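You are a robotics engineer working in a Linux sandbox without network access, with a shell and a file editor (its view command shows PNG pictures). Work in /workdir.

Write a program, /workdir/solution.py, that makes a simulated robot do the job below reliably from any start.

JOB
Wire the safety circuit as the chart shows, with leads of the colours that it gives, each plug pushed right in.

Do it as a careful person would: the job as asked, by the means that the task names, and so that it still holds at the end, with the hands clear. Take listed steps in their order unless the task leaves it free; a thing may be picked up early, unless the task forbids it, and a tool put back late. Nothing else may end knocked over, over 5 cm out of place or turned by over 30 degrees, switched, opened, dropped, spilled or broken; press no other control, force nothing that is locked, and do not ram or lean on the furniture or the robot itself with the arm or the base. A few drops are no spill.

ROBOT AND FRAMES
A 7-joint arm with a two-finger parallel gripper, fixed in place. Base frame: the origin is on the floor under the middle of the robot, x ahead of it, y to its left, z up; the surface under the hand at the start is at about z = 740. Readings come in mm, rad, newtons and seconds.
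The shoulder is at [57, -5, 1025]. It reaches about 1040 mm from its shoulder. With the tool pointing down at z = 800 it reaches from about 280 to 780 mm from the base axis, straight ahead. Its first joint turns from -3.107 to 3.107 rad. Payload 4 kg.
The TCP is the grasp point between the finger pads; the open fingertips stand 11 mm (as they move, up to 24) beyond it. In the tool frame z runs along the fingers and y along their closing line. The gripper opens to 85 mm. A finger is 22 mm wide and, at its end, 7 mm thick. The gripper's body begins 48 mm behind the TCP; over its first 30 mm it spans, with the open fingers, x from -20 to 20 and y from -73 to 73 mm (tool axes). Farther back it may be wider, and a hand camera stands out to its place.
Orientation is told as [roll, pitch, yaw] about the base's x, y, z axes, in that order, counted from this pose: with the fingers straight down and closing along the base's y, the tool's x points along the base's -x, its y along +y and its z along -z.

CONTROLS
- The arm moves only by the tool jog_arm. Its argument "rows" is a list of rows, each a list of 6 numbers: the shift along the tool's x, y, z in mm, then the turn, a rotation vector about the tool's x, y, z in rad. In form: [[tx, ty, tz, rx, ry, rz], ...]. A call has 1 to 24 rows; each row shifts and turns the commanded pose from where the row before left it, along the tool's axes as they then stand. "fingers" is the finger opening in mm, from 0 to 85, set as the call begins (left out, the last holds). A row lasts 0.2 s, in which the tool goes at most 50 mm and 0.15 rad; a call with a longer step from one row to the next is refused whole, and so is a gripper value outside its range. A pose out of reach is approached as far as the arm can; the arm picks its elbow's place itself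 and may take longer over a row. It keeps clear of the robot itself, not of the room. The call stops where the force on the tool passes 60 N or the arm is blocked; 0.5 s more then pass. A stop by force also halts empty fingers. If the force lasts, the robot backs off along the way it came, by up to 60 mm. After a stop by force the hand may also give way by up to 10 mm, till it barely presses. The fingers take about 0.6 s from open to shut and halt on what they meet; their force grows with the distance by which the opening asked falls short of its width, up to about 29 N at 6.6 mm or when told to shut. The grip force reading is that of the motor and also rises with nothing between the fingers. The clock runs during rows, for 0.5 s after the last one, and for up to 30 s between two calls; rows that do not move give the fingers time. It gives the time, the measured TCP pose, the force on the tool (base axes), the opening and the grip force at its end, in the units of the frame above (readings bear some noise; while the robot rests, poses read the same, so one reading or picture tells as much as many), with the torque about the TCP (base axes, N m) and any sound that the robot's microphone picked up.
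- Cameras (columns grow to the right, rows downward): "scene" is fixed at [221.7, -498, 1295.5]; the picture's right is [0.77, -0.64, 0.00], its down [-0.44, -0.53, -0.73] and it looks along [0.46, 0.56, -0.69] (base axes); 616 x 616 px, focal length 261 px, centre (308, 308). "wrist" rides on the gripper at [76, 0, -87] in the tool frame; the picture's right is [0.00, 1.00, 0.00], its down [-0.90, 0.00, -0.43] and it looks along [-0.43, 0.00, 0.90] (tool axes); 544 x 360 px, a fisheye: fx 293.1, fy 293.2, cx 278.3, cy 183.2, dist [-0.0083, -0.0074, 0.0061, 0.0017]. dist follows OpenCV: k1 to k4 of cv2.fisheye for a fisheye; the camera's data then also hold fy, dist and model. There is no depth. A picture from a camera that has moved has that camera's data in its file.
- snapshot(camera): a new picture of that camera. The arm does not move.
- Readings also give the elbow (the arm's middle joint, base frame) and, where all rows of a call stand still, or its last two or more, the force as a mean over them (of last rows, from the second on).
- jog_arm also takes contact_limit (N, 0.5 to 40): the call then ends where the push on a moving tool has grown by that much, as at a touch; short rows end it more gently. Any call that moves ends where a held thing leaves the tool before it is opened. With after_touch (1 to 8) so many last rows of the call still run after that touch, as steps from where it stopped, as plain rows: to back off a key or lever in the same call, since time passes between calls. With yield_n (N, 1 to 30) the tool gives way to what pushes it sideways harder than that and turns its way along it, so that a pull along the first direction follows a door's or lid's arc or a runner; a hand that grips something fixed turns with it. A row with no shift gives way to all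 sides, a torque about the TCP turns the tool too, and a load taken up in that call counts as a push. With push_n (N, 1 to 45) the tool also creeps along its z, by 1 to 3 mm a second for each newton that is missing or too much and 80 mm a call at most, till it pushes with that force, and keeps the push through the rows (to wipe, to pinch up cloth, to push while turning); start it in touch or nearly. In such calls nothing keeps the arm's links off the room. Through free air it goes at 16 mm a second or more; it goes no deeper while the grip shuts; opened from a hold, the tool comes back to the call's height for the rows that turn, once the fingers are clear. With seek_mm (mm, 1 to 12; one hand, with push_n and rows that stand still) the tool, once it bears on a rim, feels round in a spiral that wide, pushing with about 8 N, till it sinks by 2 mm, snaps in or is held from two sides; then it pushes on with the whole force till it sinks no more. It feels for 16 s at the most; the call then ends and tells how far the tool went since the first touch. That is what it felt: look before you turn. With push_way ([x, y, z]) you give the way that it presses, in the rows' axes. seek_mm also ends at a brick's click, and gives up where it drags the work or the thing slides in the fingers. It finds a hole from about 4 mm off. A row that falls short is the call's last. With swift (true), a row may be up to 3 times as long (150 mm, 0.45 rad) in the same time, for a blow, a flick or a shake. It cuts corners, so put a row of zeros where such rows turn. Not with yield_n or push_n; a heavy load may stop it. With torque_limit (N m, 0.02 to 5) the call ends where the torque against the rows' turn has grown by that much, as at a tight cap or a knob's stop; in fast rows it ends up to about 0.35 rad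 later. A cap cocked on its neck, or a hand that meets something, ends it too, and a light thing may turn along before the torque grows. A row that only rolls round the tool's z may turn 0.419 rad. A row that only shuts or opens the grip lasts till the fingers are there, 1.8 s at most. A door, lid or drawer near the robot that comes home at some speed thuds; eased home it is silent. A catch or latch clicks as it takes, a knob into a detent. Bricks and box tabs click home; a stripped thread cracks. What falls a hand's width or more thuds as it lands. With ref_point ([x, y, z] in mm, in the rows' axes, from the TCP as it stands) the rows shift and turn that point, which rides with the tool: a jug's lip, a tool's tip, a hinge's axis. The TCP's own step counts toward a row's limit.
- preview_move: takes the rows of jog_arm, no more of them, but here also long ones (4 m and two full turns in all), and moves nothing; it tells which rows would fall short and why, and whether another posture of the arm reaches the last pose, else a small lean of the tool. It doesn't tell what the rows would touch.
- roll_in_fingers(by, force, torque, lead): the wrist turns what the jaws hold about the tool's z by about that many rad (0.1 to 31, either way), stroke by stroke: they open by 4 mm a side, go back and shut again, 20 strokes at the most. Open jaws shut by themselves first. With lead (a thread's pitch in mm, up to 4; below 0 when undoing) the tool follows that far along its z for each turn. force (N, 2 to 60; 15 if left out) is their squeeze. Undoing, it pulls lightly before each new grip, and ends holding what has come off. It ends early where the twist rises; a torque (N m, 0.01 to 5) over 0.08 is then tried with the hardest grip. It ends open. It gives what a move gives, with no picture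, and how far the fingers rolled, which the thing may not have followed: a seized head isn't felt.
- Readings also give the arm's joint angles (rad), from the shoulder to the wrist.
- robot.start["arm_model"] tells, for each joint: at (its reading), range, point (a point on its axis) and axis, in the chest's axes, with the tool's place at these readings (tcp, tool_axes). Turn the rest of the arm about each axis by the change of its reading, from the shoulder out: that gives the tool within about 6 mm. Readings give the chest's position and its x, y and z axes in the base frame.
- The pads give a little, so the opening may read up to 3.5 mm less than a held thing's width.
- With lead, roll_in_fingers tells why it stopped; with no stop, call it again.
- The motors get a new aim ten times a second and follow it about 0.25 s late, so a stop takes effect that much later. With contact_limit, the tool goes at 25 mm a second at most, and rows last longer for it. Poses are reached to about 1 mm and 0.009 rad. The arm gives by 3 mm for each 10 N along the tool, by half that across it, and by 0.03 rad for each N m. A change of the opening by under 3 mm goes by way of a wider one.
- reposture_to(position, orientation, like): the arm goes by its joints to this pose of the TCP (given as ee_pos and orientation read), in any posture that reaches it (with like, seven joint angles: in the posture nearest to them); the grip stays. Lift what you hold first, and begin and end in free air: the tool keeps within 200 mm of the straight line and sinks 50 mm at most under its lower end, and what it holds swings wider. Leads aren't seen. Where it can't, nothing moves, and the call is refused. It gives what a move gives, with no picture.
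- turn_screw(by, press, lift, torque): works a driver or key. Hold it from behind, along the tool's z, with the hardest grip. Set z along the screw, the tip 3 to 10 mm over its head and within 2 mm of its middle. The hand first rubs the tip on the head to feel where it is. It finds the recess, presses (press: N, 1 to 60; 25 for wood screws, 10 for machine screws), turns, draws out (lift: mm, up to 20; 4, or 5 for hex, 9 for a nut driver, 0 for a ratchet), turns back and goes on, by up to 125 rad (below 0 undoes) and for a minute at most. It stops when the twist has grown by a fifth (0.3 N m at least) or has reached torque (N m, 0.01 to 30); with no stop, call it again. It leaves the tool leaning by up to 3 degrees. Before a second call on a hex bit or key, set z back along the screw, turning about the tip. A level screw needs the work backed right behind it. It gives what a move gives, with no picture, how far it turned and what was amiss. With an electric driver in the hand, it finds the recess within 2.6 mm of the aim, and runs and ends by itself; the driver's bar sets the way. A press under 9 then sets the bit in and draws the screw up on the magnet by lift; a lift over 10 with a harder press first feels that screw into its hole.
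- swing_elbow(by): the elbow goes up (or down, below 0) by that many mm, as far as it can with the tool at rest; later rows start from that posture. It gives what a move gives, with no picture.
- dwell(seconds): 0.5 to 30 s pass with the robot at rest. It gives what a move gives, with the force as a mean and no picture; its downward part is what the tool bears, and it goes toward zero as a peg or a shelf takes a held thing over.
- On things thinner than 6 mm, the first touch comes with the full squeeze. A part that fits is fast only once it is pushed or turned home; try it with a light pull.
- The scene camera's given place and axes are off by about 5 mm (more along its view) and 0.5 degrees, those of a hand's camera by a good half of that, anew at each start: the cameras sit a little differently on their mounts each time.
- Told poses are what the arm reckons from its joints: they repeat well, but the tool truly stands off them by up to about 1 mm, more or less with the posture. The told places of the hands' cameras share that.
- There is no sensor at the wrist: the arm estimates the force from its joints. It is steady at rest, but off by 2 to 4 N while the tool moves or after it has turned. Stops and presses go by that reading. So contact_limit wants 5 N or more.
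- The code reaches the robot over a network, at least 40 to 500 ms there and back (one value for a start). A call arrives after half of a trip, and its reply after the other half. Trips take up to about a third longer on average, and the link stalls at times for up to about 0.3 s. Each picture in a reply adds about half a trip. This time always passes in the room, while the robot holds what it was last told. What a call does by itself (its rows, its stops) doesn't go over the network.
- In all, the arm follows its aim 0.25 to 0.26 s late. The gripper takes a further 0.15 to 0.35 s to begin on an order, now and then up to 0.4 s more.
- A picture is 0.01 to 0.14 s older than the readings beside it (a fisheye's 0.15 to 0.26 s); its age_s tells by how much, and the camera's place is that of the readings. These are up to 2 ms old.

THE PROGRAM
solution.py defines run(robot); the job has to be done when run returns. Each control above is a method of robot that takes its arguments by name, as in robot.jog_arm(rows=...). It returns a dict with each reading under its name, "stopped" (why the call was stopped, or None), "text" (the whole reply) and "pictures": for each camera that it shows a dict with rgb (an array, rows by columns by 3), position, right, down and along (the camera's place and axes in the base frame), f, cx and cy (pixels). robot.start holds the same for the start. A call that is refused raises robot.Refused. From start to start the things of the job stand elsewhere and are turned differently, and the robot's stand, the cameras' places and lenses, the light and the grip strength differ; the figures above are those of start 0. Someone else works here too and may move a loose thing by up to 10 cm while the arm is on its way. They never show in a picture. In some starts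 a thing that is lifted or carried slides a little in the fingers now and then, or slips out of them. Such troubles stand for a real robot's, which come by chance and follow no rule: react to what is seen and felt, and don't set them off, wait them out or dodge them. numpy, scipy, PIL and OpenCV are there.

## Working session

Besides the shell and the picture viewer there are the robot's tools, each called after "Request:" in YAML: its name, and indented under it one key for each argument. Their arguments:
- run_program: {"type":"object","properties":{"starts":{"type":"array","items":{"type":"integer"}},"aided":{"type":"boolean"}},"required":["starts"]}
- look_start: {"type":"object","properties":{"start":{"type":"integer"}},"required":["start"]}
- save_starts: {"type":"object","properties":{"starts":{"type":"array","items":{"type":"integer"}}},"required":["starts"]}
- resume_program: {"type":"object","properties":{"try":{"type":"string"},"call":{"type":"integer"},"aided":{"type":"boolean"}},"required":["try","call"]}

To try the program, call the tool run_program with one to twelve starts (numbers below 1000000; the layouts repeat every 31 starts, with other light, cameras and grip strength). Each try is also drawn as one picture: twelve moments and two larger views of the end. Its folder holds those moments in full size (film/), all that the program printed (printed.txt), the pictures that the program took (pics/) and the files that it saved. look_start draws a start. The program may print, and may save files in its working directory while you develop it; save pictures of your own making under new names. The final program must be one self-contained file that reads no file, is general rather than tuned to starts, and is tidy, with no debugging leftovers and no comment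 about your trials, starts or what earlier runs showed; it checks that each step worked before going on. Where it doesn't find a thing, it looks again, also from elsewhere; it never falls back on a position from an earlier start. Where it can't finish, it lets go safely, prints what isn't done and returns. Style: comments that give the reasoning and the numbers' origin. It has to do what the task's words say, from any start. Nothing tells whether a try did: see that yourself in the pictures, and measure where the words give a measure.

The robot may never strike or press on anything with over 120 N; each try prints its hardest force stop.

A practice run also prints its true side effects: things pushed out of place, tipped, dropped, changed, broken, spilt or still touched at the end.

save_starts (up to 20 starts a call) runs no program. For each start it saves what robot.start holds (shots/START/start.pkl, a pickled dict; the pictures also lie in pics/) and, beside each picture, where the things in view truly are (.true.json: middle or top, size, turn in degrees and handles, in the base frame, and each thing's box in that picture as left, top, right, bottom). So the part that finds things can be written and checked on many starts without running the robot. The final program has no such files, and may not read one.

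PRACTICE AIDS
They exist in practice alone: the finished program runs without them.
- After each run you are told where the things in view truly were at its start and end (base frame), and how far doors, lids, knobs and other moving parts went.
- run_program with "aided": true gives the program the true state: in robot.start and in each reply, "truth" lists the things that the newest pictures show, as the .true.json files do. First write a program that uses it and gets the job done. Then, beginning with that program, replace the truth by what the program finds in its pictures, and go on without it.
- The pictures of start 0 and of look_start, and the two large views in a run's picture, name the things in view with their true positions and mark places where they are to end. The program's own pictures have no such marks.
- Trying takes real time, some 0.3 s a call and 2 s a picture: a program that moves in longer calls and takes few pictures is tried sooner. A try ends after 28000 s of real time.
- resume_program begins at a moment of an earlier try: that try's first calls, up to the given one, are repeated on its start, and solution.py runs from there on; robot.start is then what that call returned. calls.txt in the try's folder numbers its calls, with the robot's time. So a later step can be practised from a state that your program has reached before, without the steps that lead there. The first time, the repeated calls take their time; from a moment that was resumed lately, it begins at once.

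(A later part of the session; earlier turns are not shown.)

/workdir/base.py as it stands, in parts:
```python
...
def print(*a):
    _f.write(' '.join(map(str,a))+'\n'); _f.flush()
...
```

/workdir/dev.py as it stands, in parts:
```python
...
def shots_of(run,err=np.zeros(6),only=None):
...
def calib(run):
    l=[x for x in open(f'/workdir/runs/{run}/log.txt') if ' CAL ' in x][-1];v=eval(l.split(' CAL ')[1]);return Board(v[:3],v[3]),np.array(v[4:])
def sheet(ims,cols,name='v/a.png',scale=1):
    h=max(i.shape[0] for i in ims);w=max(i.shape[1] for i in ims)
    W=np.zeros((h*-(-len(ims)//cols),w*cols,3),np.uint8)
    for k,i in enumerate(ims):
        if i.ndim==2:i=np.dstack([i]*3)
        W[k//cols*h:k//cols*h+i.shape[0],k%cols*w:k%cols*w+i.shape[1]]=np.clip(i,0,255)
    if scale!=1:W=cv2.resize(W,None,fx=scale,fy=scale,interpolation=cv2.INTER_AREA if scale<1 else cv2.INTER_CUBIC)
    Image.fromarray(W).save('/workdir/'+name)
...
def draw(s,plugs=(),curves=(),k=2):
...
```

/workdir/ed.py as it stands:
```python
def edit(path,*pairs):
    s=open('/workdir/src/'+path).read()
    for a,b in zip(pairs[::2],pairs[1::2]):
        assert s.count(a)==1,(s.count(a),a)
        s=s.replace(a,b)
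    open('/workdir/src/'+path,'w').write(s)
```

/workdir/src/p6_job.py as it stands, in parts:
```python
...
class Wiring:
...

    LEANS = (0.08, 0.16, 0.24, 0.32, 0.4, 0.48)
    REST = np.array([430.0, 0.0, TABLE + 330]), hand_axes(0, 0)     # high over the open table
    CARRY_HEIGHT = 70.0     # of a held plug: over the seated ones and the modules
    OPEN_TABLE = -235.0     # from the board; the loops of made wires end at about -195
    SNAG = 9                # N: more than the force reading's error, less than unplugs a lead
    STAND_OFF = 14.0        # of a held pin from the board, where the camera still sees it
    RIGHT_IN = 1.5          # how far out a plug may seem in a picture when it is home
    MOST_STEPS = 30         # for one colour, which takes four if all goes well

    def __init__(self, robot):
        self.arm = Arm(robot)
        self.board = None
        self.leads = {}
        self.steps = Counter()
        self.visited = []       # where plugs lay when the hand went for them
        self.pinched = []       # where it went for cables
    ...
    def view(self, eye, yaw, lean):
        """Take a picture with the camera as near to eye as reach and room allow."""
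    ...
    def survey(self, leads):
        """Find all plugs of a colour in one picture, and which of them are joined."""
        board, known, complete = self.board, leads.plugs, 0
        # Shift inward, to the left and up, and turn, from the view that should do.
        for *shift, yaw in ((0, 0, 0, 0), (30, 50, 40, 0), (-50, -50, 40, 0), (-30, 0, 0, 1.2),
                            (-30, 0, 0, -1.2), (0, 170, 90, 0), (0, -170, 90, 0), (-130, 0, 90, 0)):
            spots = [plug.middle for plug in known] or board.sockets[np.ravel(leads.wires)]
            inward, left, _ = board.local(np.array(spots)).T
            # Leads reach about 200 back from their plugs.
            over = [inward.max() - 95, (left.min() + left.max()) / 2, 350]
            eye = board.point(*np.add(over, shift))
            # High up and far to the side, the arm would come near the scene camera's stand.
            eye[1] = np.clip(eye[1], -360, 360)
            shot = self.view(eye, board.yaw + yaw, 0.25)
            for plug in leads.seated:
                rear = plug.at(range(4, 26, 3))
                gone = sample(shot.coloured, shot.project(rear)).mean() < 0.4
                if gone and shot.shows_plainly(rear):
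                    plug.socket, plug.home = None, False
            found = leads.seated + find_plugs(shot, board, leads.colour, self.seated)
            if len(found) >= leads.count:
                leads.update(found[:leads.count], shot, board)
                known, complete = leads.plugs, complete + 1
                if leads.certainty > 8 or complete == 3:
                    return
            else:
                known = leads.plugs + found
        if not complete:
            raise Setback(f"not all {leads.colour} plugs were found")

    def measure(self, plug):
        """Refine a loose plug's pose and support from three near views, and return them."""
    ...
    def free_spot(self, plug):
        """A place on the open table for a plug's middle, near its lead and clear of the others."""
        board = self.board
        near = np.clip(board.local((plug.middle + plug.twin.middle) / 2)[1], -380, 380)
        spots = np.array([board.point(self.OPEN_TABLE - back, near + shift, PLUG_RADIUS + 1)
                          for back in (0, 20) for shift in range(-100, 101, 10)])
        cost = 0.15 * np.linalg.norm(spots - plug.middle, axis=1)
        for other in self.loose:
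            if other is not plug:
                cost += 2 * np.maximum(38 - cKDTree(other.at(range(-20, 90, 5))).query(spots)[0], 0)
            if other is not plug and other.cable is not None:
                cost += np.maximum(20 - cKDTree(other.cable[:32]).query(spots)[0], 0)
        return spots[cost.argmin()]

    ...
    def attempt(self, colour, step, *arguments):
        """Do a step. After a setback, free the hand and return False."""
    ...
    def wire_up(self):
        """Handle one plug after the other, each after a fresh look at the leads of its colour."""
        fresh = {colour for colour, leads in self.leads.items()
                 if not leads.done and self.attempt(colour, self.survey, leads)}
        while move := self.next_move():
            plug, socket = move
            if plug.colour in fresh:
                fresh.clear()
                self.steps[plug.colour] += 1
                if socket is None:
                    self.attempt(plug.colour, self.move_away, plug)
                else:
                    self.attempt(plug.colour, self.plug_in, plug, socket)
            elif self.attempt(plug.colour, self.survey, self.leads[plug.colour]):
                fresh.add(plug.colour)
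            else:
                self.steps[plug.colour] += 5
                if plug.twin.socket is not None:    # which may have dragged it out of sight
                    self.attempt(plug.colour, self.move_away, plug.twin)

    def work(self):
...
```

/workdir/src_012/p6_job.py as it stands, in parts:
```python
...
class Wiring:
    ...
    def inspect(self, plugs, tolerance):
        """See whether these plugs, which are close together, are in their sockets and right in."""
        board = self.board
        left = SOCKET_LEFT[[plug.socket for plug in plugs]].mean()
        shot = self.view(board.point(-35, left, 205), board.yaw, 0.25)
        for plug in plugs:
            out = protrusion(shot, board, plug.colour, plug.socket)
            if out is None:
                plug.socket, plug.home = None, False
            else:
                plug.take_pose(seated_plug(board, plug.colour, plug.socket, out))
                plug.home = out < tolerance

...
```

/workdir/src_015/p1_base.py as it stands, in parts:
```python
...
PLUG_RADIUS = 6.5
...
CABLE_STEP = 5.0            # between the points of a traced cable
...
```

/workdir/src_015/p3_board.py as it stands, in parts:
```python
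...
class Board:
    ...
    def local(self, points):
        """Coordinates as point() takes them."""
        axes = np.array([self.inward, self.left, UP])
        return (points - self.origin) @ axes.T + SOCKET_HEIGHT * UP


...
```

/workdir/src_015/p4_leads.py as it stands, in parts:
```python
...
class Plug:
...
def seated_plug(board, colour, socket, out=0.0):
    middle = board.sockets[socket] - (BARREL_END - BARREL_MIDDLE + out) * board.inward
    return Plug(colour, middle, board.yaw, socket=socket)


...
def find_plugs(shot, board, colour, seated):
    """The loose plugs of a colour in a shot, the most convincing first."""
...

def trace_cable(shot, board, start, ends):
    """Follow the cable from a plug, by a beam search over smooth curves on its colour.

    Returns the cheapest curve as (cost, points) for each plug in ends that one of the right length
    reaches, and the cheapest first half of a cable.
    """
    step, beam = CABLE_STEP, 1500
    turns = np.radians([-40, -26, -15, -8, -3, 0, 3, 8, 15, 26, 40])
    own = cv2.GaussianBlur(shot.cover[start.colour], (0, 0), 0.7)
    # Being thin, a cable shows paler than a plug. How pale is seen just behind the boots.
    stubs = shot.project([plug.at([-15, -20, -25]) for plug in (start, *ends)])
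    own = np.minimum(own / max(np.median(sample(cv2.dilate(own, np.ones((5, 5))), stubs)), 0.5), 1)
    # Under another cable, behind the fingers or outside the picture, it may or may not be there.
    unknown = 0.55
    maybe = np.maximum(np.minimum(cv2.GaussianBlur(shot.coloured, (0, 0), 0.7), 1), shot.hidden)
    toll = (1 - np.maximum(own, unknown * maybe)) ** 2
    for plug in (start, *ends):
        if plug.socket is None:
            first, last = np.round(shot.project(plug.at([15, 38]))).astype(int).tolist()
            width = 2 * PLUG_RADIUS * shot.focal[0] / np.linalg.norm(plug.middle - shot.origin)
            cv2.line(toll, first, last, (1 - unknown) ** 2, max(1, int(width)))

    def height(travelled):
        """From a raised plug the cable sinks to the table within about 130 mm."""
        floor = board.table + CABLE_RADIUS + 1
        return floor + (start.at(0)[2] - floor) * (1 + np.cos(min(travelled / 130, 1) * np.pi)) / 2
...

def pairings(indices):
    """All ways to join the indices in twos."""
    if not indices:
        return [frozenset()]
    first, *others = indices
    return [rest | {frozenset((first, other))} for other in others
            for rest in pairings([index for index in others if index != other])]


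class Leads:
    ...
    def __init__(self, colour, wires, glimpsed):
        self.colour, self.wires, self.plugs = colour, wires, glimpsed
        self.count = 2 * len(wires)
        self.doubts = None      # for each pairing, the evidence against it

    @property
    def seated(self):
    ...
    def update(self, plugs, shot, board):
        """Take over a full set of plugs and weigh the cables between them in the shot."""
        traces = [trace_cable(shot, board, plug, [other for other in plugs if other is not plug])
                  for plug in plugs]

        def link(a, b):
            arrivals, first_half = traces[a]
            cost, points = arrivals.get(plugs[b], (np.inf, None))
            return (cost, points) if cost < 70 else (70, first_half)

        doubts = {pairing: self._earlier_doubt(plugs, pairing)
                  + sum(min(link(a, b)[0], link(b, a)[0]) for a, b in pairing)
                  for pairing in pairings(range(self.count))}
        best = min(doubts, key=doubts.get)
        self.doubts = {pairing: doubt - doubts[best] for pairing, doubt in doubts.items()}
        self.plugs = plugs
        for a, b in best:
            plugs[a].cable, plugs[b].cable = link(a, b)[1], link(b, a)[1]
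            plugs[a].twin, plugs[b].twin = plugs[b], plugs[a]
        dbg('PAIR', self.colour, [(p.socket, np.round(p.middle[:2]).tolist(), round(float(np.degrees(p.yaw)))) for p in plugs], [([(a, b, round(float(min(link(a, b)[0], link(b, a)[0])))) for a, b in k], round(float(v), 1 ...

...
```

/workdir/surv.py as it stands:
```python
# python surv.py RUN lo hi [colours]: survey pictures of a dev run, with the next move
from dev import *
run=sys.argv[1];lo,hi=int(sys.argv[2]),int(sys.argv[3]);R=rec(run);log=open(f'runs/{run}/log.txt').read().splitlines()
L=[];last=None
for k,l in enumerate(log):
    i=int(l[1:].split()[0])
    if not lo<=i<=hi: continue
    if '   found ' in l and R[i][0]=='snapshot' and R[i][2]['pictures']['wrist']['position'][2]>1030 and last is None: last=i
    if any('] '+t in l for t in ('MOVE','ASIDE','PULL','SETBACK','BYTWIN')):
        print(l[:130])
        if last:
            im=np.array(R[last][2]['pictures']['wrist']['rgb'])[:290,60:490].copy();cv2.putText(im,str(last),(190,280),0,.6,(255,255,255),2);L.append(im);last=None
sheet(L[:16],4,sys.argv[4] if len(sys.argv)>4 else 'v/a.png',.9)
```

```bash
cd /workdir && cp -r src src_020 && python - <<'E'
from ed import edit
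edit('p4_leads.py',
'''def pairings(indices):''',
'''def lone_plug(plugs, shot, board):
    """Of a set that lacks a plug, the one whose cable leads least plainly to any of the others."""
    ends = [plug for plug in plugs if plug.twin not in plugs]      # made wires lack nothing
    doubts = {}
    for plug in ends:
        arrivals, plug.cable = trace_cable(shot, board, plug, ends)
        plug.twin = plug.twin or plug
        doubts[plug] = min((cost for cost, _ in arrivals.values()), default=np.inf)
    return max(doubts, key=doubts.get, default=None)


def pairings(indices):''',
'''def trace_cable(shot, board, start, ends):
    """Follow the cable from a plug, by a beam search over smooth curves on its colour.

    Returns the cheapest curve as (cost, points) for each plug in ends that one of the right length
    reaches, and the cheapest first half of a cable.
    """
    step, beam = CABLE_STEP, 1500
''',
'''def trace_cable(shot, board, start, plugs):
    """Follow the cable from one of the plugs, by a beam search over smooth curves on its colour.

    Returns the cheapest curve as (cost, points) for each other plug that one of the right length
    reaches, and the cheapest first half of a cable.
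    """
    step, beam = CABLE_STEP, 1500
    ends = [plug for plug in plugs if plug is not start]
''',
'''for plug in (start, *ends)])''','''for plug in plugs])''',
'''    for plug in (start, *ends):
        if plug.socket''','''    for plug in plugs:
        if plug.socket''',
'''        traces = [trace_cable(shot, board, plug, [other for other in plugs if other is not plug])
                  for plug in plugs]
''','''        traces = [trace_cable(shot, board, plug, plugs) for plug in plugs]
''',
'''        self.doubts = None      # for each pairing, the evidence against it
''','''        self.doubts = None      # for each pairing, the evidence against it
        self.lone = None        # a plug whose twin was not to be seen in the last survey
''')
edit('p6_job.py',
'MOST_STEPS = 30 ','MOST_STEPS = 50 ',
'''        board, known, complete = self.board, leads.plugs, 0
''','''        board, known, complete, partial = self.board, leads.plugs, 0, []
        leads.lone = None
''',
'''                known = leads.plugs + found
        if not complete:
''','''                known = leads.plugs + found
                partial.append((found, shot))
        if not complete:
            leads.lone = lone_plug(*max(partial, key=lambda view: len(view[0])), board)
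''',
'''        cost = 0.15 * np.linalg.norm(spots - plug.middle, axis=1)
''','''        cost = 0.15 * np.linalg.norm(spots - plug.middle, axis=1)
        # Carried across its twin's cable, the plug would put a twist into the lead.
        ways = np.linspace(plug.middle[:2], spots[:, :2], 40)
        cost += 30 * (cKDTree(plug.twin.cable[:24, :2]).query(ways)[0].min(axis=0) < PLUG_RADIUS)
''',
'''            plug, socket = move
            if plug.colour in fresh:''','''            plug, socket = move
            leads = self.leads[plug.colour]
            if plug.colour in fresh:''',
'''self.survey, self.leads[plug.colour]):''','''self.survey, leads):''',
'''                if plug.twin.socket is not None:    # which may have dragged it out of sight
                    self.attempt(plug.colour, self.move_away, plug.twin)
''','''                if leads.lone:      # moving it draws its twin out of hiding
                    fresh.clear()
                    self.attempt(plug.colour, self.move_away, leads.lone)
''')
E
grep -n "trace_cable" src/*.py; ./mk.sh
cat dev.py | head -40
```

```text
src/p4_leads.py:236:def trace_cable(shot, board, start, plugs):
src/p4_leads.py:317:        arrivals, plug.cable = trace_cable(shot, board, plug, ends)
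src/p4_leads.py:374:        traces = [trace_cable(shot, board, plug, plugs) for plug in plugs]
1714 solution.py
import glob,pickle,sys,json
from PIL import Image
for f in sorted(glob.glob('/workdir/src/p*.py')): exec(compile(open(f).read(),f,'exec'))
def dbg(*a): print(*[np.round(x,2).tolist() if isinstance(x,(np.ndarray,float,np.floating)) else x for x in a])
def rec(run):
    out=[];f=open(f'/workdir/runs/{run}/rec.pkl','rb')
    while True:
        try: out.append(pickle.load(f))
        except EOFError: return out
def shots_of(run,err=np.zeros(6),only=None):
    out={};M=[];cam=None
    for i,(n,k,r) in enumerate(rec(run)):
        if 'ee_pos' in r:
            last=r;A=Rotation.from_euler('xyz',r['orientation']).as_matrix()*[-1,1,-1];p=np.array(r['ee_pos'])
            if cam is None: cam=(r['pictures']['wrist']['position']-p)@A
        if n=='snapshot' and k['camera']=='wrist':
            d=r['pictures']['wrist'];C=nearest_rotation([d['right'],d['down'],d['along']]);M.append(C@A)
            if only is not None and i not in only: continue
            B=C.T@nearest_rotation(np.sum(M,0));s=Shot(d,(p+B@cam,C),(p,B),err);s.truth=r.get('truth');s.gap=last['finger_gap'];out[i]=s
    return out
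def calib(run):
    l=[x for x in open(f'/workdir/runs/{run}/log.txt') if ' CAL ' in x][-1];v=eval(l.split(' CAL ')[1]);return Board(v[:3],v[3]),np.array(v[4:])
def sheet(ims,cols,name='v/a.png',scale=1):
    h=max(i.shape[0] for i in ims);w=max(i.shape[1] for i in ims)
    W=np.zeros((h*-(-len(ims)//cols),w*cols,3),np.uint8)
    for k,i in enumerate(ims):
        if i.ndim==2:i=np.dstack([i]*3)
        W[k//cols*h:k//cols*h+i.shape[0],k%cols*w:k%cols*w+i.shape[1]]=np.clip(i,0,255)
    if scale!=1:W=cv2.resize(W,None,fx=scale,fy=scale,interpolation=cv2.INTER_AREA if scale<1 else cv2.INTER_CUBIC)
    Image.fromarray(W).save('/workdir/'+name)
BGR={'red':(255,255,0),'yellow':(255,0,255),'blue':(0,255,255),'green':(255,128,0)}
def draw(s,plugs=(),curves=(),k=2):
    im=cv2.resize(s.rgb,None,fx=k,fy=k,interpolation=cv2.INTER_CUBIC).clip(0,255).astype(np.uint8)
    px=lambda P:np.round((s.project(P)+.5)*k-.5).astype(np.int32)
    for p in plugs:
        for q in px(outline(p,s.origin)[0]): cv2.circle(im,tuple(q.tolist()),1 if k>2 else 0,BGR[p.colour],-1)
        cv2.circle(im,tuple(px(p.at(PIN_END)).tolist()),2,BGR[p.colour],-1)
    for i,c in enumerate(curves): cv2.polylines(im,[px(c)],False,[(255,255,255),(0,0,0)][i%2],1)
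    return im
```

```bash
cd /workdir && grep -n "found blue" runs/020_start88/log.txt | sed -n '14,40p' | cut -c1-170; cat > t16.py <<'E'
from dev import *
run='020_start88';b,e=calib(run)
ids=[int(a) for a in sys.argv[1:]];S=shots_of(run,e,ids);ims=[]
for i,s in S.items():
    se=[seated_plug(b,'blue',k) for k in ((7,12,10) if i<360 else (7,12))];se[0].twin,se[1].twin=se[1],se[0]
    if i<360: se[2].twin=Plug('blue',np.zeros(3),0)
    f=se+find_plugs(s,b,'blue',se);l=lone_plug(f,s,b);print(i,len(f),l and (l.socket,np.round(b.local(l.middle))))
    ims.append(draw(s,f,[l.cable] if l else [],k=2))
sheet(ims,2,scale=.7)
E
```

```text
366:[304 547]    found blue [(1.76, [593.0, -157.0, 746.0], -29)]
396:[322 577]    found blue [(1.65, [550.0, -139.0, 746.0], -29)]
402:[328 585]    found blue [(1.69, [550.0, -139.0, 746.0], -30)]
430:[344 610]    found blue []
432:[346 612]    found blue []
434:[348 614]    found blue []
436:[350 617]    found blue []
438:[352 622]    found blue []
440:[354 625]    found blue []
442:[356 628]    found blue []
444:[358 631]    found blue []
459:[370 658]    found blue [(1.81, [399.0, -146.0, 746.0], -6), (1.8, [414.0, -100.0, 746.0], 12)]
518:[418 744]    found blue [(1.31, [537.0, -135.0, 746.0], 13)]
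520:[420 746]    found blue [(1.34, [537.0, -134.0, 746.0], 13)]
522:[422 748]    found blue [(1.41, [548.0, -138.0, 746.0], -53)]
524:[424 751]    found blue [(1.34, [537.0, -134.0, 746.0], 14)]
526:[426 756]    found blue [(1.39, [537.0, -135.0, 746.0], 13)]
528:[428 759]    found blue [(1.25, [548.0, -144.0, 746.0], -61)]
530:[430 762]    found blue [(1.59, [546.0, -134.0, 746.0], -50)]
532:[432 765]    found blue [(1.49, [551.0, -140.0, 746.0], -52)]
536:[435 769]    found blue [(1.34, [538.0, -134.0, 746.0], 13)]
538:[437 771]    found blue [(1.32, [537.0, -135.0, 746.0], 12)]
540:[439 773]    found blue [(1.5, [548.0, -138.0, 746.0], -52)]
542:[441 776]    found blue [(1.35, [537.0, -135.0, 746.0], 13)]
544:[443 780]    found blue [(1.4, [538.0, -135.0, 746.0], 13)]
546:[445 784]    found blue [(1.2, [548.0, -144.0, 746.0], -61)]
548:[447 787]    found blue [(1.56, [546.0, -134.0, 746.0], -49)]
```

```bash
cd /workdir && python t16.py 344 418 422 430 | grep -v found
```

```text
344 3 (10, array([-17., -85.,  34.]))
418 3 (None, array([-106., -135.,    7.]))
422 3 (None, array([ -95., -138.,    7.]))
430 3 (None, array([ -97., -134.,    7.]))
```

View /workdir/v/a.png

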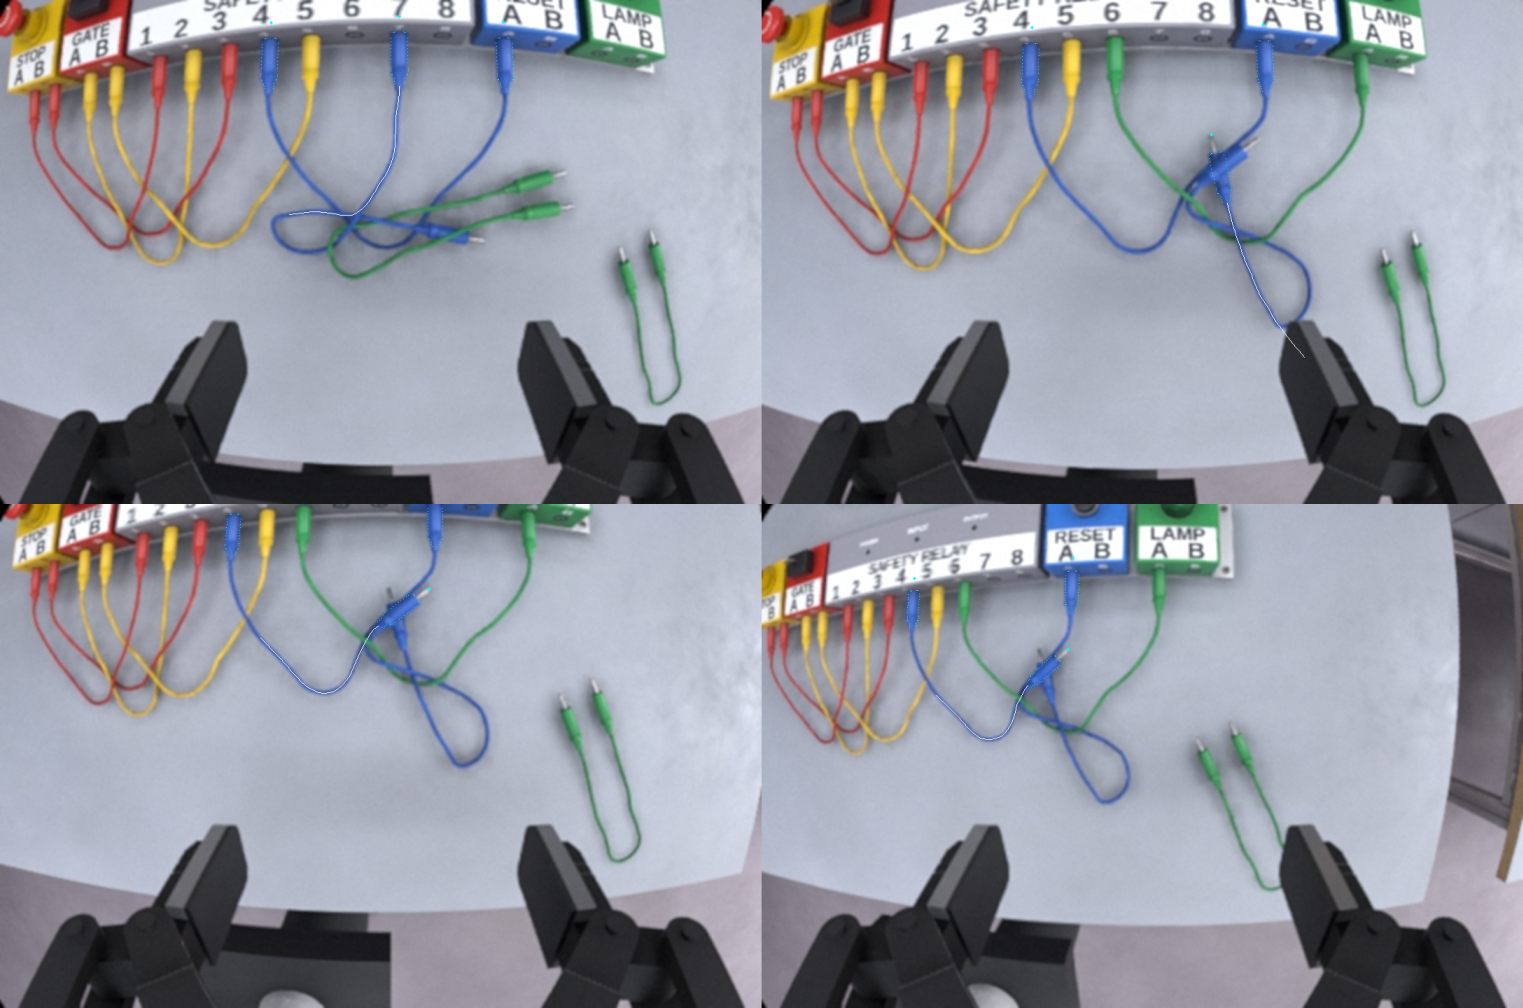

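Request:
run_program:
  starts: [181,212,243,274,305,32,40,83,84,78]

```text
start 181: the program ran to its end; ended at 1534 s after 753 calls; force stops 0; side effects: none; picture: runs/021_start181/film.png
truly, at the start (base frame, mm): red lead middle [462.0, 342.0, 743.0]; red plug middle [568.0, 385.0, 746.0], turned -78.0 degrees; red plug middle [576.0, 346.0, 746.0], turned -78.0 degrees; red lead middle [449.0, 228.0, 745.0]; red plug middle [547.0, 286.0, 746.0], turned -70.0 degrees; red plug middle [562.0, 246.0, 746.0], turned -72.0 degrees; yellow lead middle [442.0, 196.0, 744.0]; yellow plug middle [562.0, 188.0, 746.0], turned -99.0 degrees; yellow plug middle [542.0, 153.0, 746.0], turned -101.0 degrees; yellow lead middle [439.0, -5.0, 743.0]; yellow plug middle [548.0, 28.0, 746.0], turned -83.0 degrees; yellow plug middle [553.0, -11.0, 746.0], turned -83.0 degrees; blue lead middle [465.0, -86.0, 743.0]; blue plug middle [580.0, -74.0, 746.0], turned -94.0 degrees; blue plug middle [577.0, -114.0, 746.0], turned -94.0 degrees; blue lead middle [405.0, -198.0, 744.0]
truly, at the end (base frame, mm): red lead middle [528.0, 203.0, 760.0]; red plug middle [630.0, 289.0, 774.0], turned -90.0 degrees; red plug middle [630.0, 119.0, 774.0], turned -90.0 degrees; red lead middle [534.0, 152.0, 759.0]; red plug middle [630.0, 255.0, 774.0], turned -90.0 degrees; red plug middle [630.0, 51.0, 774.0], turned -90.0 degrees; yellow lead middle [522.0, 143.0, 757.0]; yellow plug middle [630.0, 202.0, 774.0], turned -90.0 degrees; yellow plug middle [630.0, 85.0, 774.0], turned -90.0 degrees; yellow lead middle [530.0, 77.0, 760.0]; yellow plug middle [630.0, 168.0, 774.0], turned -90.0 degrees; yellow plug middle [630.0, -17.0, 774.0], turned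 -90.0 degrees; blue lead middle [531.0, -72.0, 760.0]; blue plug middle [630.0, 17.0, 774.0], turned -90.0 degrees; blue plug middle [631.0, -168.0, 774.0], turned -90.0 degrees; blue lead middle [565.0, -167.0, 764.0]
With a blue lead, the fingers did not shut on what they went for.
All wires are made, and each plug was seen to be right in.

start 212: the program ran to its end; ended at 1565 s after 944 calls; force stops 0; side effects: none; picture: runs/021_start212/film.png
truly, at the start (base frame, mm): red lead middle [462.0, 342.0, 743.0]; red plug middle [568.0, 385.0, 746.0], turned -78.0 degrees; red plug middle [576.0, 346.0, 746.0], turned -78.0 degrees; red lead middle [449.0, 228.0, 745.0]; red plug middle [547.0, 286.0, 746.0], turned -70.0 degrees; red plug middle [562.0, 246.0, 746.0], turned -72.0 degrees; yellow lead middle [442.0, 196.0, 744.0]; yellow plug middle [562.0, 188.0, 746.0], turned -99.0 degrees; yellow plug middle [542.0, 153.0, 746.0], turned -101.0 degrees; yellow lead middle [439.0, -5.0, 743.0]; yellow plug middle [548.0, 28.0, 746.0], turned -83.0 degrees; yellow plug middle [553.0, -11.0, 746.0], turned -83.0 degrees; blue lead middle [465.0, -86.0, 743.0]; blue plug middle [580.0, -74.0, 746.0], turned -94.0 degrees; blue plug middle [577.0, -114.0, 746.0], turned -94.0 degrees; blue lead middle [405.0, -198.0, 744.0]
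truly, at the end (base frame, mm): red lead middle [528.0, 202.0, 760.0]; red plug middle [630.0, 289.0, 774.0], turned -90.0 degrees; red plug middle [630.0, 119.0, 774.0], turned -90.0 degrees; red lead middle [534.0, 152.0, 759.0]; red plug middle [630.0, 255.0, 774.0], turned -90.0 degrees; red plug middle [630.0, 51.0, 774.0], turned -91.0 degrees; yellow lead middle [522.0, 143.0, 757.0]; yellow plug middle [630.0, 202.0, 774.0], turned -90.0 degrees; yellow plug middle [630.0, 85.0, 774.0], turned -90.0 degrees; yellow lead middle [529.0, 77.0, 760.0]; yellow plug middle [630.0, 168.0, 774.0], turned -90.0 degrees; yellow plug middle [630.0, -17.0, 774.0], turned -90.0 degrees; blue lead middle [559.0, -103.0, 768.0]; blue plug middle [630.0, 17.0, 774.0], turned -90.0 degrees; blue plug middle [631.0, -168.0, 774.0], turned -90.0 degrees; blue lead middle [548.0, -109.0, 766.0]
With a blue lead, the fingers did not shut on what they went for.
With a blue lead, the fingers did not shut on what they went for.
With a blue lead, a finger came down on something.
With a blue lead, a finger came down on something.
With a blue lead, the fingers did not shut on what they went for.
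With a blue lead, a finger came down on something.
With a blue lead, a finger came down on something.
With a blue lead, a finger came down on something.
With a blue lead, the fingers did not shut on what they went for.
All wires are made, and each plug was seen to be right in.

start 243: the program ran to its end; ended at 1078 s after 579 calls; force stops 0; side effects: none; picture: runs/021_start243/film.png
truly, at the start (base frame, mm): red lead middle [462.0, 342.0, 743.0]; red plug middle [568.0, 385.0, 746.0], turned -78.0 degrees; red plug middle [576.0, 346.0, 746.0], turned -78.0 degrees; red lead middle [449.0, 228.0, 745.0]; red plug middle [547.0, 286.0, 746.0], turned -70.0 degrees; red plug middle [562.0, 246.0, 746.0], turned -72.0 degrees; yellow lead middle [442.0, 196.0, 744.0]; yellow plug middle [562.0, 188.0, 746.0], turned -99.0 degrees; yellow plug middle [542.0, 153.0, 746.0], turned -101.0 degrees; yellow lead middle [439.0, -5.0, 743.0]; yellow plug middle [548.0, 28.0, 746.0], turned -83.0 degrees; yellow plug middle [553.0, -11.0, 746.0], turned -83.0 degrees; blue lead middle [465.0, -86.0, 743.0]; blue plug middle [580.0, -74.0, 746.0], turned -94.0 degrees; blue plug middle [577.0, -114.0, 746.0], turned -94.0 degrees; blue lead middle [405.0, -198.0, 744.0]
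truly, at the end (base frame, mm): red lead middle [527.0, 202.0, 760.0]; red plug middle [630.0, 289.0, 774.0], turned -90.0 degrees; red plug middle [630.0, 119.0, 774.0], turned -90.0 degrees; red lead middle [534.0, 152.0, 759.0]; red plug middle [630.0, 255.0, 774.0], turned -90.0 degrees; red plug middle [630.0, 51.0, 774.0], turned -90.0 degrees; yellow lead middle [522.0, 143.0, 758.0]; yellow plug middle [630.0, 202.0, 774.0], turned -90.0 degrees; yellow plug middle [630.0, 85.0, 774.0], turned -90.0 degrees; yellow lead middle [529.0, 77.0, 761.0]; yellow plug middle [630.0, 168.0, 774.0], turned -90.0 degrees; yellow plug middle [630.0, -17.0, 774.0], turned -90.0 degrees; blue lead middle [529.0, -74.0, 759.0]; blue plug middle [630.0, 17.0, 774.0], turned -89.0 degrees; blue plug middle [631.0, -168.0, 774.0], turned -90.0 degrees; blue lead middle [525.0, -135.0, 760.0]
With a blue lead, the plug is no longer where it was seen.
With a blue lead, a finger came down on something.
All wires are made, and each plug was seen to be right in.

start 274: the program ran to its end; ended at 1132 s after 554 calls; force stops 0; side effects: none; picture: runs/021_start274/film.png
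truly, at the start (base frame, mm): red lead middle [462.0, 342.0, 743.0]; red plug middle [568.0, 385.0, 746.0], turned -78.0 degrees; red plug middle [576.0, 346.0, 746.0], turned -78.0 degrees; red lead middle [449.0, 228.0, 745.0]; red plug middle [547.0, 286.0, 746.0], turned -70.0 degrees; red plug middle [562.0, 246.0, 746.0], turned -72.0 degrees; yellow lead middle [442.0, 196.0, 744.0]; yellow plug middle [562.0, 188.0, 746.0], turned -99.0 degrees; yellow plug middle [542.0, 153.0, 746.0], turned -101.0 degrees; yellow lead middle [439.0, -5.0, 743.0]; yellow plug middle [548.0, 28.0, 746.0], turned -83.0 degrees; yellow plug middle [553.0, -11.0, 746.0], turned -83.0 degrees; blue lead middle [465.0, -86.0, 743.0]; blue plug middle [580.0, -74.0, 746.0], turned -94.0 degrees; blue plug middle [577.0, -114.0, 746.0], turned -94.0 degrees; blue lead middle [405.0, -198.0, 744.0]
truly, at the end (base frame, mm): red lead middle [528.0, 202.0, 760.0]; red plug middle [630.0, 289.0, 774.0], turned -90.0 degrees; red plug middle [630.0, 119.0, 774.0], turned -90.0 degrees; red lead middle [534.0, 152.0, 759.0]; red plug middle [630.0, 255.0, 774.0], turned -90.0 degrees; red plug middle [630.0, 51.0, 774.0], turned -90.0 degrees; yellow lead middle [522.0, 143.0, 757.0]; yellow plug middle [630.0, 202.0, 774.0], turned -90.0 degrees; yellow plug middle [630.0, 85.0, 774.0], turned -90.0 degrees; yellow lead middle [529.0, 77.0, 760.0]; yellow plug middle [630.0, 168.0, 774.0], turned -90.0 degrees; yellow plug middle [630.0, -17.0, 774.0], turned -90.0 degrees; blue lead middle [568.0, -111.0, 774.0]; blue plug middle [630.0, 17.0, 774.0], turned -89.0 degrees; blue plug middle [631.0, -168.0, 774.0], turned -90.0 degrees; blue lead middle [549.0, -153.0, 778.0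]
With a blue lead, a finger came down on something.
With a blue lead, the fingers did not shut on what they went for.
With a blue lead, a finger came down on something.
All wires are made, and each plug was seen to be right in.

start 305: the program ran to its end; ended at 970 s after 514 calls; force stops 0; side effects: none; picture: runs/021_start305/film.png
truly, at the start (base frame, mm): red lead middle [462.0, 342.0, 743.0]; red plug middle [568.0, 385.0, 746.0], turned -78.0 degrees; red plug middle [576.0, 346.0, 746.0], turned -78.0 degrees; red lead middle [449.0, 228.0, 745.0]; red plug middle [547.0, 286.0, 746.0], turned -70.0 degrees; red plug middle [562.0, 246.0, 746.0], turned -72.0 degrees; yellow lead middle [442.0, 196.0, 744.0]; yellow plug middle [562.0, 188.0, 746.0], turned -99.0 degrees; yellow plug middle [542.0, 153.0, 746.0], turned -101.0 degrees; yellow lead middle [439.0, -5.0, 743.0]; yellow plug middle [548.0, 28.0, 746.0], turned -83.0 degrees; yellow plug middle [553.0, -12.0, 746.0], turned -83.0 degrees; blue lead middle [465.0, -86.0, 743.0]; blue plug middle [579.0, -75.0, 746.0], turned -94.0 degrees; blue plug middle [577.0, -114.0, 746.0], turned -94.0 degrees; blue lead middle [405.0, -199.0, 744.0]
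truly, at the end (base frame, mm): red lead middle [528.0, 202.0, 760.0]; red plug middle [630.0, 289.0, 774.0], turned -90.0 degrees; red plug middle [630.0, 119.0, 774.0], turned -90.0 degrees; red lead middle [534.0, 152.0, 759.0]; red plug middle [630.0, 255.0, 774.0], turned -90.0 degrees; red plug middle [630.0, 51.0, 774.0], turned -90.0 degrees; yellow lead middle [522.0, 143.0, 758.0]; yellow plug middle [630.0, 202.0, 774.0], turned -90.0 degrees; yellow plug middle [630.0, 85.0, 774.0], turned -90.0 degrees; yellow lead middle [529.0, 77.0, 761.0]; yellow plug middle [630.0, 168.0, 774.0], turned -90.0 degrees; yellow plug middle [631.0, -17.0, 774.0], turned -90.0 degrees; blue lead middle [530.0, -75.0, 758.0]; blue plug middle [630.0, 17.0, 774.0], turned -90.0 degrees; blue plug middle [630.0, -168.0, 774.0], turned -90.0 degrees; blue lead middle [558.0, -135.0, 765.0]
With a green lead, the plug slipped on the way.
All wires are made, and each plug was seen to be right in.

start 32: the program ran to its end; ended at 777 s after 439 calls; force stops 0; side effects: none; picture: runs/021_start32/film.png
truly, at the start (base frame, mm): red lead middle [370.0, 339.0, 743.0]; red plug middle [462.0, 407.0, 746.0], turned -64.0 degrees; red plug middle [479.0, 371.0, 746.0], turned -64.0 degrees; red lead middle [450.0, 339.0, 746.0]; red plug middle [566.0, 334.0, 746.0], turned -116.0 degrees; red plug middle [549.0, 299.0, 746.0], turned -116.0 degrees; yellow lead middle [450.0, 178.0, 743.0]; yellow plug middle [555.0, 223.0, 746.0], turned -77.0 degrees; yellow plug middle [564.0, 185.0, 746.0], turned -77.0 degrees; yellow lead middle [452.0, 117.0, 743.0]; blue lead middle [452.0, 20.0, 746.0]; blue plug middle [563.0, 47.0, 746.0], turned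 -83.0 degrees; blue plug middle [564.0, 27.0, 746.0], turned -82.0 degrees; blue lead middle [486.0, -25.0, 748.0]; blue plug middle [577.0, -94.0, 746.0], turned 56.0 degrees; blue plug middle [538.0, -120.0, 746.0], turned 23.0 degrees
truly, at the end (base frame, mm): red lead middle [528.0, 253.0, 759.0]; red plug middle [630.0, 339.0, 774.0], turned -90.0 degrees; red plug middle [630.0, 169.0, 774.0], turned -90.0 degrees; red lead middle [535.0, 198.0, 762.0]; red plug middle [630.0, 305.0, 774.0], turned -90.0 degrees; red plug middle [630.0, 101.0, 774.0], turned -91.0 degrees; yellow lead middle [522.0, 193.0, 757.0]; yellow plug middle [630.0, 252.0, 774.0], turned -90.0 degrees; yellow plug middle [630.0, 135.0, 774.0], turned -90.0 degrees; yellow lead middle [529.0, 127.0, 762.0]; yellow plug middle [630.0, 218.0, 774.0], turned -90.0 degrees; yellow plug middle [630.0, 33.0, 774.0], turned -91.0 degrees; blue lead middle [529.0, -30.0, 758.0]; blue plug middle [630.0, 67.0, 774.0], turned -89.0 degrees; blue plug middle [630.0, -118.0, 774.0], turned -90.0 degrees; blue lead middle [537.0, -93.0, 760.0]
truly, parts that move: trainer reset button slides from 0 (shut) to 4 (open) mm: -0 at the start, -0 to -0 on the way, -0 at the end
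All wires are made, and each plug was seen to be right in.

start 40: the program ran to its end; ended at 875 s after 502 calls; force stops 0; side effects: none; picture: runs/021_start40/film.png
truly, at the start (base frame, mm): red lead middle [433.0, 404.0, 743.0]; red plug middle [532.0, 460.0, 746.0], turned -71.0 degrees; red plug middle [546.0, 423.0, 746.0], turned -71.0 degrees; red lead middle [453.0, 310.0, 743.0]; red plug middle [555.0, 361.0, 746.0], turned -74.0 degrees; red plug middle [566.0, 322.0, 746.0], turned -74.0 degrees; yellow lead middle [422.0, 229.0, 744.0]; yellow plug middle [536.0, 269.0, 746.0], turned -79.0 degrees; yellow plug middle [526.0, 239.0, 747.0], turned -70.0 degrees; yellow lead middle [467.0, 179.0, 745.0]; yellow plug middle [579.0, 186.0, 746.0], turned -98.0 degrees; yellow plug middle [580.0, 149.0, 746.0], turned -97.0 degrees; blue lead middle [436.0, 8.0, 744.0]; blue plug middle [531.0, 75.0, 746.0], turned -61.0 degrees; blue plug middle [539.0, 49.0, 746.0], turned -60.0 degrees; blue lead middle [471.0, -40.0, 744.0]
truly, at the end (base frame, mm): red lead middle [528.0, 302.0, 760.0]; red plug middle [630.0, 389.0, 774.0], turned -90.0 degrees; red plug middle [630.0, 219.0, 774.0], turned -90.0 degrees; red lead middle [533.0, 252.0, 763.0]; red plug middle [630.0, 355.0, 774.0], turned -90.0 degrees; red plug middle [630.0, 151.0, 774.0], turned -90.0 degrees; yellow lead middle [524.0, 234.0, 757.0]; yellow plug middle [630.0, 302.0, 774.0], turned -90.0 degrees; yellow plug middle [630.0, 185.0, 774.0], turned -90.0 degrees; yellow lead middle [529.0, 177.0, 761.0]; yellow plug middle [630.0, 268.0, 774.0], turned -90.0 degrees; yellow plug middle [630.0, 83.0, 774.0], turned -90.0 degrees; blue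 lead middle [529.0, 17.0, 760.0]; blue plug middle [630.0, 117.0, 774.0], turned -90.0 degrees; blue plug middle [630.0, -68.0, 774.0], turned -90.0 degrees; blue lead middle [533.0, -45.0, 760.0]
truly, parts that move: trainer reset button slides from 0 (shut) to 4 (open) mm: -0 at the start, -0 to -0 on the way, -0 at the end
With a yellow lead, a finger came down on something.
With a yellow lead, a finger came down on something.
With a yellow lead, the plug cannot be pushed home the way that it is held.
All wires are made, and each plug was seen to be right in.

start 83: the program ran to its end; ended at 893 s after 484 calls; force stops 0; side effects: none; picture: runs/021_start83/film.png
truly, at the start (base frame, mm): red lead middle [316.0, 295.0, 745.0]; red plug middle [429.0, 300.0, 746.0], turned -98.0 degrees; red plug middle [426.0, 257.0, 746.0], turned -102.0 degrees; red lead middle [403.0, 336.0, 746.0]; red plug middle [515.0, 341.0, 746.0], turned -95.0 degrees; red plug middle [512.0, 301.0, 746.0], turned -95.0 degrees; yellow lead middle [403.0, 254.0, 743.0]; yellow plug middle [514.0, 228.0, 746.0], turned -114.0 degrees; yellow plug middle [498.0, 192.0, 746.0], turned -113.0 degrees; yellow lead middle [435.0, 172.0, 743.0]; yellow plug middle [540.0, 127.0, 746.0], turned -124.0 degrees; yellow plug middle [518.0, 94.0, 746.0], turned -124.0 degrees; blue lead middle [410.0, -43.0, 743.0]; blue plug middle [516.0, 0.0, 746.0], turned -78.0 degrees; blue plug middle [524.0, -39.0, 746.0], turned -78.0 degrees; blue lead middle [425.0, -120.0, 743.0]
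truly, at the end (base frame, mm): red lead middle [483.0, 202.0, 763.0]; red plug middle [580.0, 305.0, 774.0], turned -90.0 degrees; red plug middle [580.0, 101.0, 774.0], turned -90.0 degrees; red lead middle [477.0, 255.0, 763.0]; red plug middle [580.0, 339.0, 774.0], turned -90.0 degrees; red plug middle [580.0, 169.0, 774.0], turned -90.0 degrees; yellow lead middle [472.0, 194.0, 757.0]; yellow plug middle [580.0, 252.0, 774.0], turned -90.0 degrees; yellow plug middle [580.0, 135.0, 774.0], turned -90.0 degrees; yellow lead middle [479.0, 125.0, 760.0]; yellow plug middle [580.0, 218.0, 774.0], turned -89.0 degrees; yellow plug middle [580.0, 33.0, 774.0], turned -90.0 degrees; blue lead middle [478.0, -25.0, 764.0]; blue plug middle [580.0, 67.0, 774.0], turned -90.0 degrees; blue plug middle [581.0, -118.0, 774.0], turned -90.0 degrees; blue lead middle [472.0, -92.0, 757.0]
All wires are made, and each plug was seen to be right in.

start 84: the program ran to its end; ended at 733 s after 419 calls; force stops 0; side effects: none; picture: runs/021_start84/film.png
truly, at the start (base frame, mm): red lead middle [626.0, 453.0, 743.0]; red plug middle [736.0, 424.0, 746.0], turned -115.0 degrees; red plug middle [719.0, 388.0, 746.0], turned -115.0 degrees; red lead middle [515.0, 291.0, 743.0]; red plug middle [629.0, 282.0, 746.0], turned -105.0 degrees; red plug middle [619.0, 243.0, 746.0], turned -105.0 degrees; yellow lead middle [472.0, 201.0, 743.0]; yellow plug middle [583.0, 172.0, 746.0], turned -115.0 degrees; yellow plug middle [566.0, 136.0, 746.0], turned -115.0 degrees; yellow lead middle [453.0, 16.0, 743.0]; yellow plug middle [559.0, 59.0, 746.0], turned -79.0 degrees; yellow plug middle [567.0, 19.0, 746.0], turned -79.0 degrees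; blue lead middle [490.0, -75.0, 743.0]; blue plug middle [604.0, -62.0, 746.0], turned -94.0 degrees; blue plug middle [602.0, -102.0, 746.0], turned -94.0 degrees; blue lead middle [460.0, -209.0, 746.0]
truly, at the end (base frame, mm): red lead middle [577.0, 204.0, 759.0]; red plug middle [680.0, 289.0, 774.0], turned -90.0 degrees; red plug middle [680.0, 119.0, 774.0], turned -90.0 degrees; red lead middle [584.0, 153.0, 759.0]; red plug middle [680.0, 255.0, 774.0], turned -90.0 degrees; red plug middle [680.0, 51.0, 774.0], turned -90.0 degrees; yellow lead middle [572.0, 144.0, 758.0]; yellow plug middle [680.0, 202.0, 774.0], turned -90.0 degrees; yellow plug middle [680.0, 85.0, 774.0], turned -90.0 degrees; yellow lead middle [579.0, 77.0, 763.0]; yellow plug middle [680.0, 168.0, 774.0], turned -90.0 degrees; yellow plug middle [680.0, -17.0, 774.0], turned -90.0 degrees; blue lead middle [579.0, -77.0, 758.0]; blue plug middle [680.0, 17.0, 774.0], turned -90.0 degrees; blue plug middle [681.0, -168.0, 774.0], turned -90.0 degrees; blue lead middle [598.0, -118.0, 765.0]
All wires are made, and each plug was seen to be right in.

start 78: the program ran to its end; ended at 1028 s after 565 calls; force stops 0; side effects: none; picture: runs/021_start78/film.png
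truly, at the start (base frame, mm): red lead middle [503.0, 417.0, 743.0]; red plug middle [617.0, 409.0, 746.0], turned -104.0 degrees; red plug middle [607.0, 371.0, 746.0], turned -104.0 degrees; red lead middle [453.0, 300.0, 743.0]; red plug middle [563.0, 328.0, 746.0], turned -86.0 degrees; red plug middle [566.0, 288.0, 746.0], turned -86.0 degrees; yellow lead middle [469.0, 199.0, 743.0]; yellow plug middle [580.0, 230.0, 746.0], turned -85.0 degrees; yellow plug middle [583.0, 190.0, 746.0], turned -85.0 degrees; yellow lead middle [477.0, 57.0, 744.0]; yellow plug middle [572.0, 118.0, 746.0], turned -64.0 degrees; yellow plug middle [577.0, 105.0, 746.0], turned -59.0 degrees; blue lead middle [506.0, 11.0, 744.0]; blue plug middle [624.0, 0.0, 746.0], turned -101.0 degrees; blue plug middle [606.0, -38.0, 746.0], turned -104.0 degrees; blue lead middle [447.0, -138.0, 743.0]
truly, at the end (base frame, mm): red lead middle [577.0, 253.0, 761.0]; red plug middle [680.0, 339.0, 774.0], turned -90.0 degrees; red plug middle [680.0, 169.0, 774.0], turned -90.0 degrees; red lead middle [583.0, 203.0, 762.0]; red plug middle [680.0, 305.0, 774.0], turned -90.0 degrees; red plug middle [680.0, 101.0, 774.0], turned -90.0 degrees; yellow lead middle [572.0, 193.0, 757.0]; yellow plug middle [680.0, 252.0, 774.0], turned -90.0 degrees; yellow plug middle [680.0, 135.0, 774.0], turned -90.0 degrees; yellow lead middle [582.0, 123.0, 764.0]; yellow plug middle [680.0, 218.0, 774.0], turned -90.0 degrees; yellow plug middle [680.0, 33.0, 774.0], turned -90.0 degrees; blue lead middle [579.0, -28.0, 756.0]; blue plug middle [680.0, 67.0, 774.0], turned -90.0 degrees; blue plug middle [681.0, -118.0, 774.0], turned -90.0 degrees; blue lead middle [572.0, -92.0, 756.0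]
With a yellow lead, the fingers did not shut on what they went for.
With a yellow lead, a finger came down on something.
All wires are made, and each plug was seen to be right in.
```

```bash
cd /workdir; python st.py 021 | cut -c1-75; python surv.py 021_start212 200 100000 v/a.png | cut -c1-110| head -40
```

```text
021_start32 moves 16 aside 2 pull 0 probe 16 push 16 snap 16 untw 0 touch 0
021_start40 moves 19 aside 3 pull 2 probe 16 push 16 snap 16 untw 0 touch 2
021_start78 moves 23 aside 1 pull 3 probe 17 push 17 snap 17 untw 1 touch 1
021_start83 moves 17 aside 4 pull 0 probe 16 push 16 snap 16 untw 1 touch 0
021_start84 moves 16 aside 0 pull 0 probe 16 push 16 snap 16 untw 0 touch 0
021_start181 moves 29 aside 4 pull 7 probe 19 push 19 snap 19 untw 2 touch 
021_start212 moves 38 aside 3 pull 16 probe 20 push 20 snap 20 untw 2 touch
021_start243 moves 23 aside 1 pull 5 probe 16 push 16 snap 16 untw 1 touch 
021_start274 moves 21 aside 1 pull 3 probe 17 push 17 snap 17 untw 1 touch 
021_start305 moves 19 aside 1 pull 2 probe 16 push 16 snap 16 untw 1 touch 
[230 400] BYTWIN
[230 400] ASIDE blue [-129.85, -173.3, 7.13] -> [-235.0, -204.98, 7.5]
[236 413] MOVE blue [-68.68, -73.51, 6.49] -> 7
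[258 450] MOVE blue [-68.21, -110.78, 6.51] -> 12
[281 488] MOVE green [-166.48, -236.24, 6.5] -> 9
[303 530] MOVE green [-111.76, -265.94, 6.47] -> 14
[327 569] MOVE blue [-123.25, -58.41, 6.51] -> 13
[345 591] PULL blue 23 crowding 0.0 shift [-136.38, 132.36, -0.0] turn -1.43
[359 625] MOVE blue [-142.37, -59.29, 6.56] -> 13
[384 667] MOVE blue [-52.89, -184.62, 6.53] -> 10
[396 682] PULL blue 5 crowding 58.03 shift [-182.52, 46.09, 0.0] turn 0.09
[409 713] MOVE blue [-208.85, -163.13, 6.47] -> 10
[421 728] PULL blue 5 crowding 2.92 shift [-127.71, -11.44, 0.0] turn 1.5
[434 756] MOVE blue [-46.8, -122.99, 6.57] -> 10
[446 771] PULL blue 23 crowding 83.75 shift [-97.82, -3.11, -0.0] turn -0.3
[456 792] MOVE blue [-125.25, -68.88, 6.55] -> 10
[468 807] PULL blue 21 crowding 53.53 shift [-85.37, 12.01, -0.0] turn 0.63
[472 815] SETBACK the fingers did not shut on what they went for
[476 820] MOVE blue [-121.21, -64.87, 6.53] -> 10
[488 836] PULL blue 21 crowding 59.94 shift [-84.81, 12.3, -0.0] turn 0.8
[492 844] SETBACK the fingers did not shut on what they went for
[496 850] MOVE blue [-118.19, -63.37, 6.49] -> 10
[507 868] BYTWIN
[507 868] ASIDE blue [-46.28, -201.52, 34.2] -> [-235.0, -202.82, 7.5]
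[513 885] MOVE blue [-105.9, -103.69, 6.54] -> 10
[526 907] PULL blue 15 crowding 5.53 shift [-179.05, 10.74, -0.0] turn 1.5
[537 929] MOVE blue [-116.39, -97.08, 6.53] -> 10
[549 948] PULL blue 9 crowding 58.69 shift [-180.17, 58.72, -0.0] turn -0.59
[559 967] MOVE blue [-142.32, -84.62, 6.5] -> 10
[571 983] PULL blue 7 crowding 96.58 shift [-195.73, 42.32, 0.0] turn -1.5
[574 989] SETBACK a finger came down on something
[578 994] MOVE blue [-142.75, -87.08, 6.51] -> 10
[590 1009] PULL blue 9 crowding 84.61 shift [-215.61, 44.16, 0.0] turn 1.5
[593 1017] SETBACK a finger came down on something
[597 1022] MOVE blue [-146.41, -87.01, 6.52] -> 10
[615 1050] BYTWIN
[615 1050] ASIDE blue [-112.85, -246.77, 6.36] -> [-235.0, -247.09, 7.5]
[621 1063] MOVE blue [-130.29, -107.66, 6.54] -> 10
[633 1079] PULL blue 17 crowding 67.56 shift [-210.94, 49.17, 0.0] turn 0.89
[638 1088] SETBACK the fingers did not shut on what they went for
```

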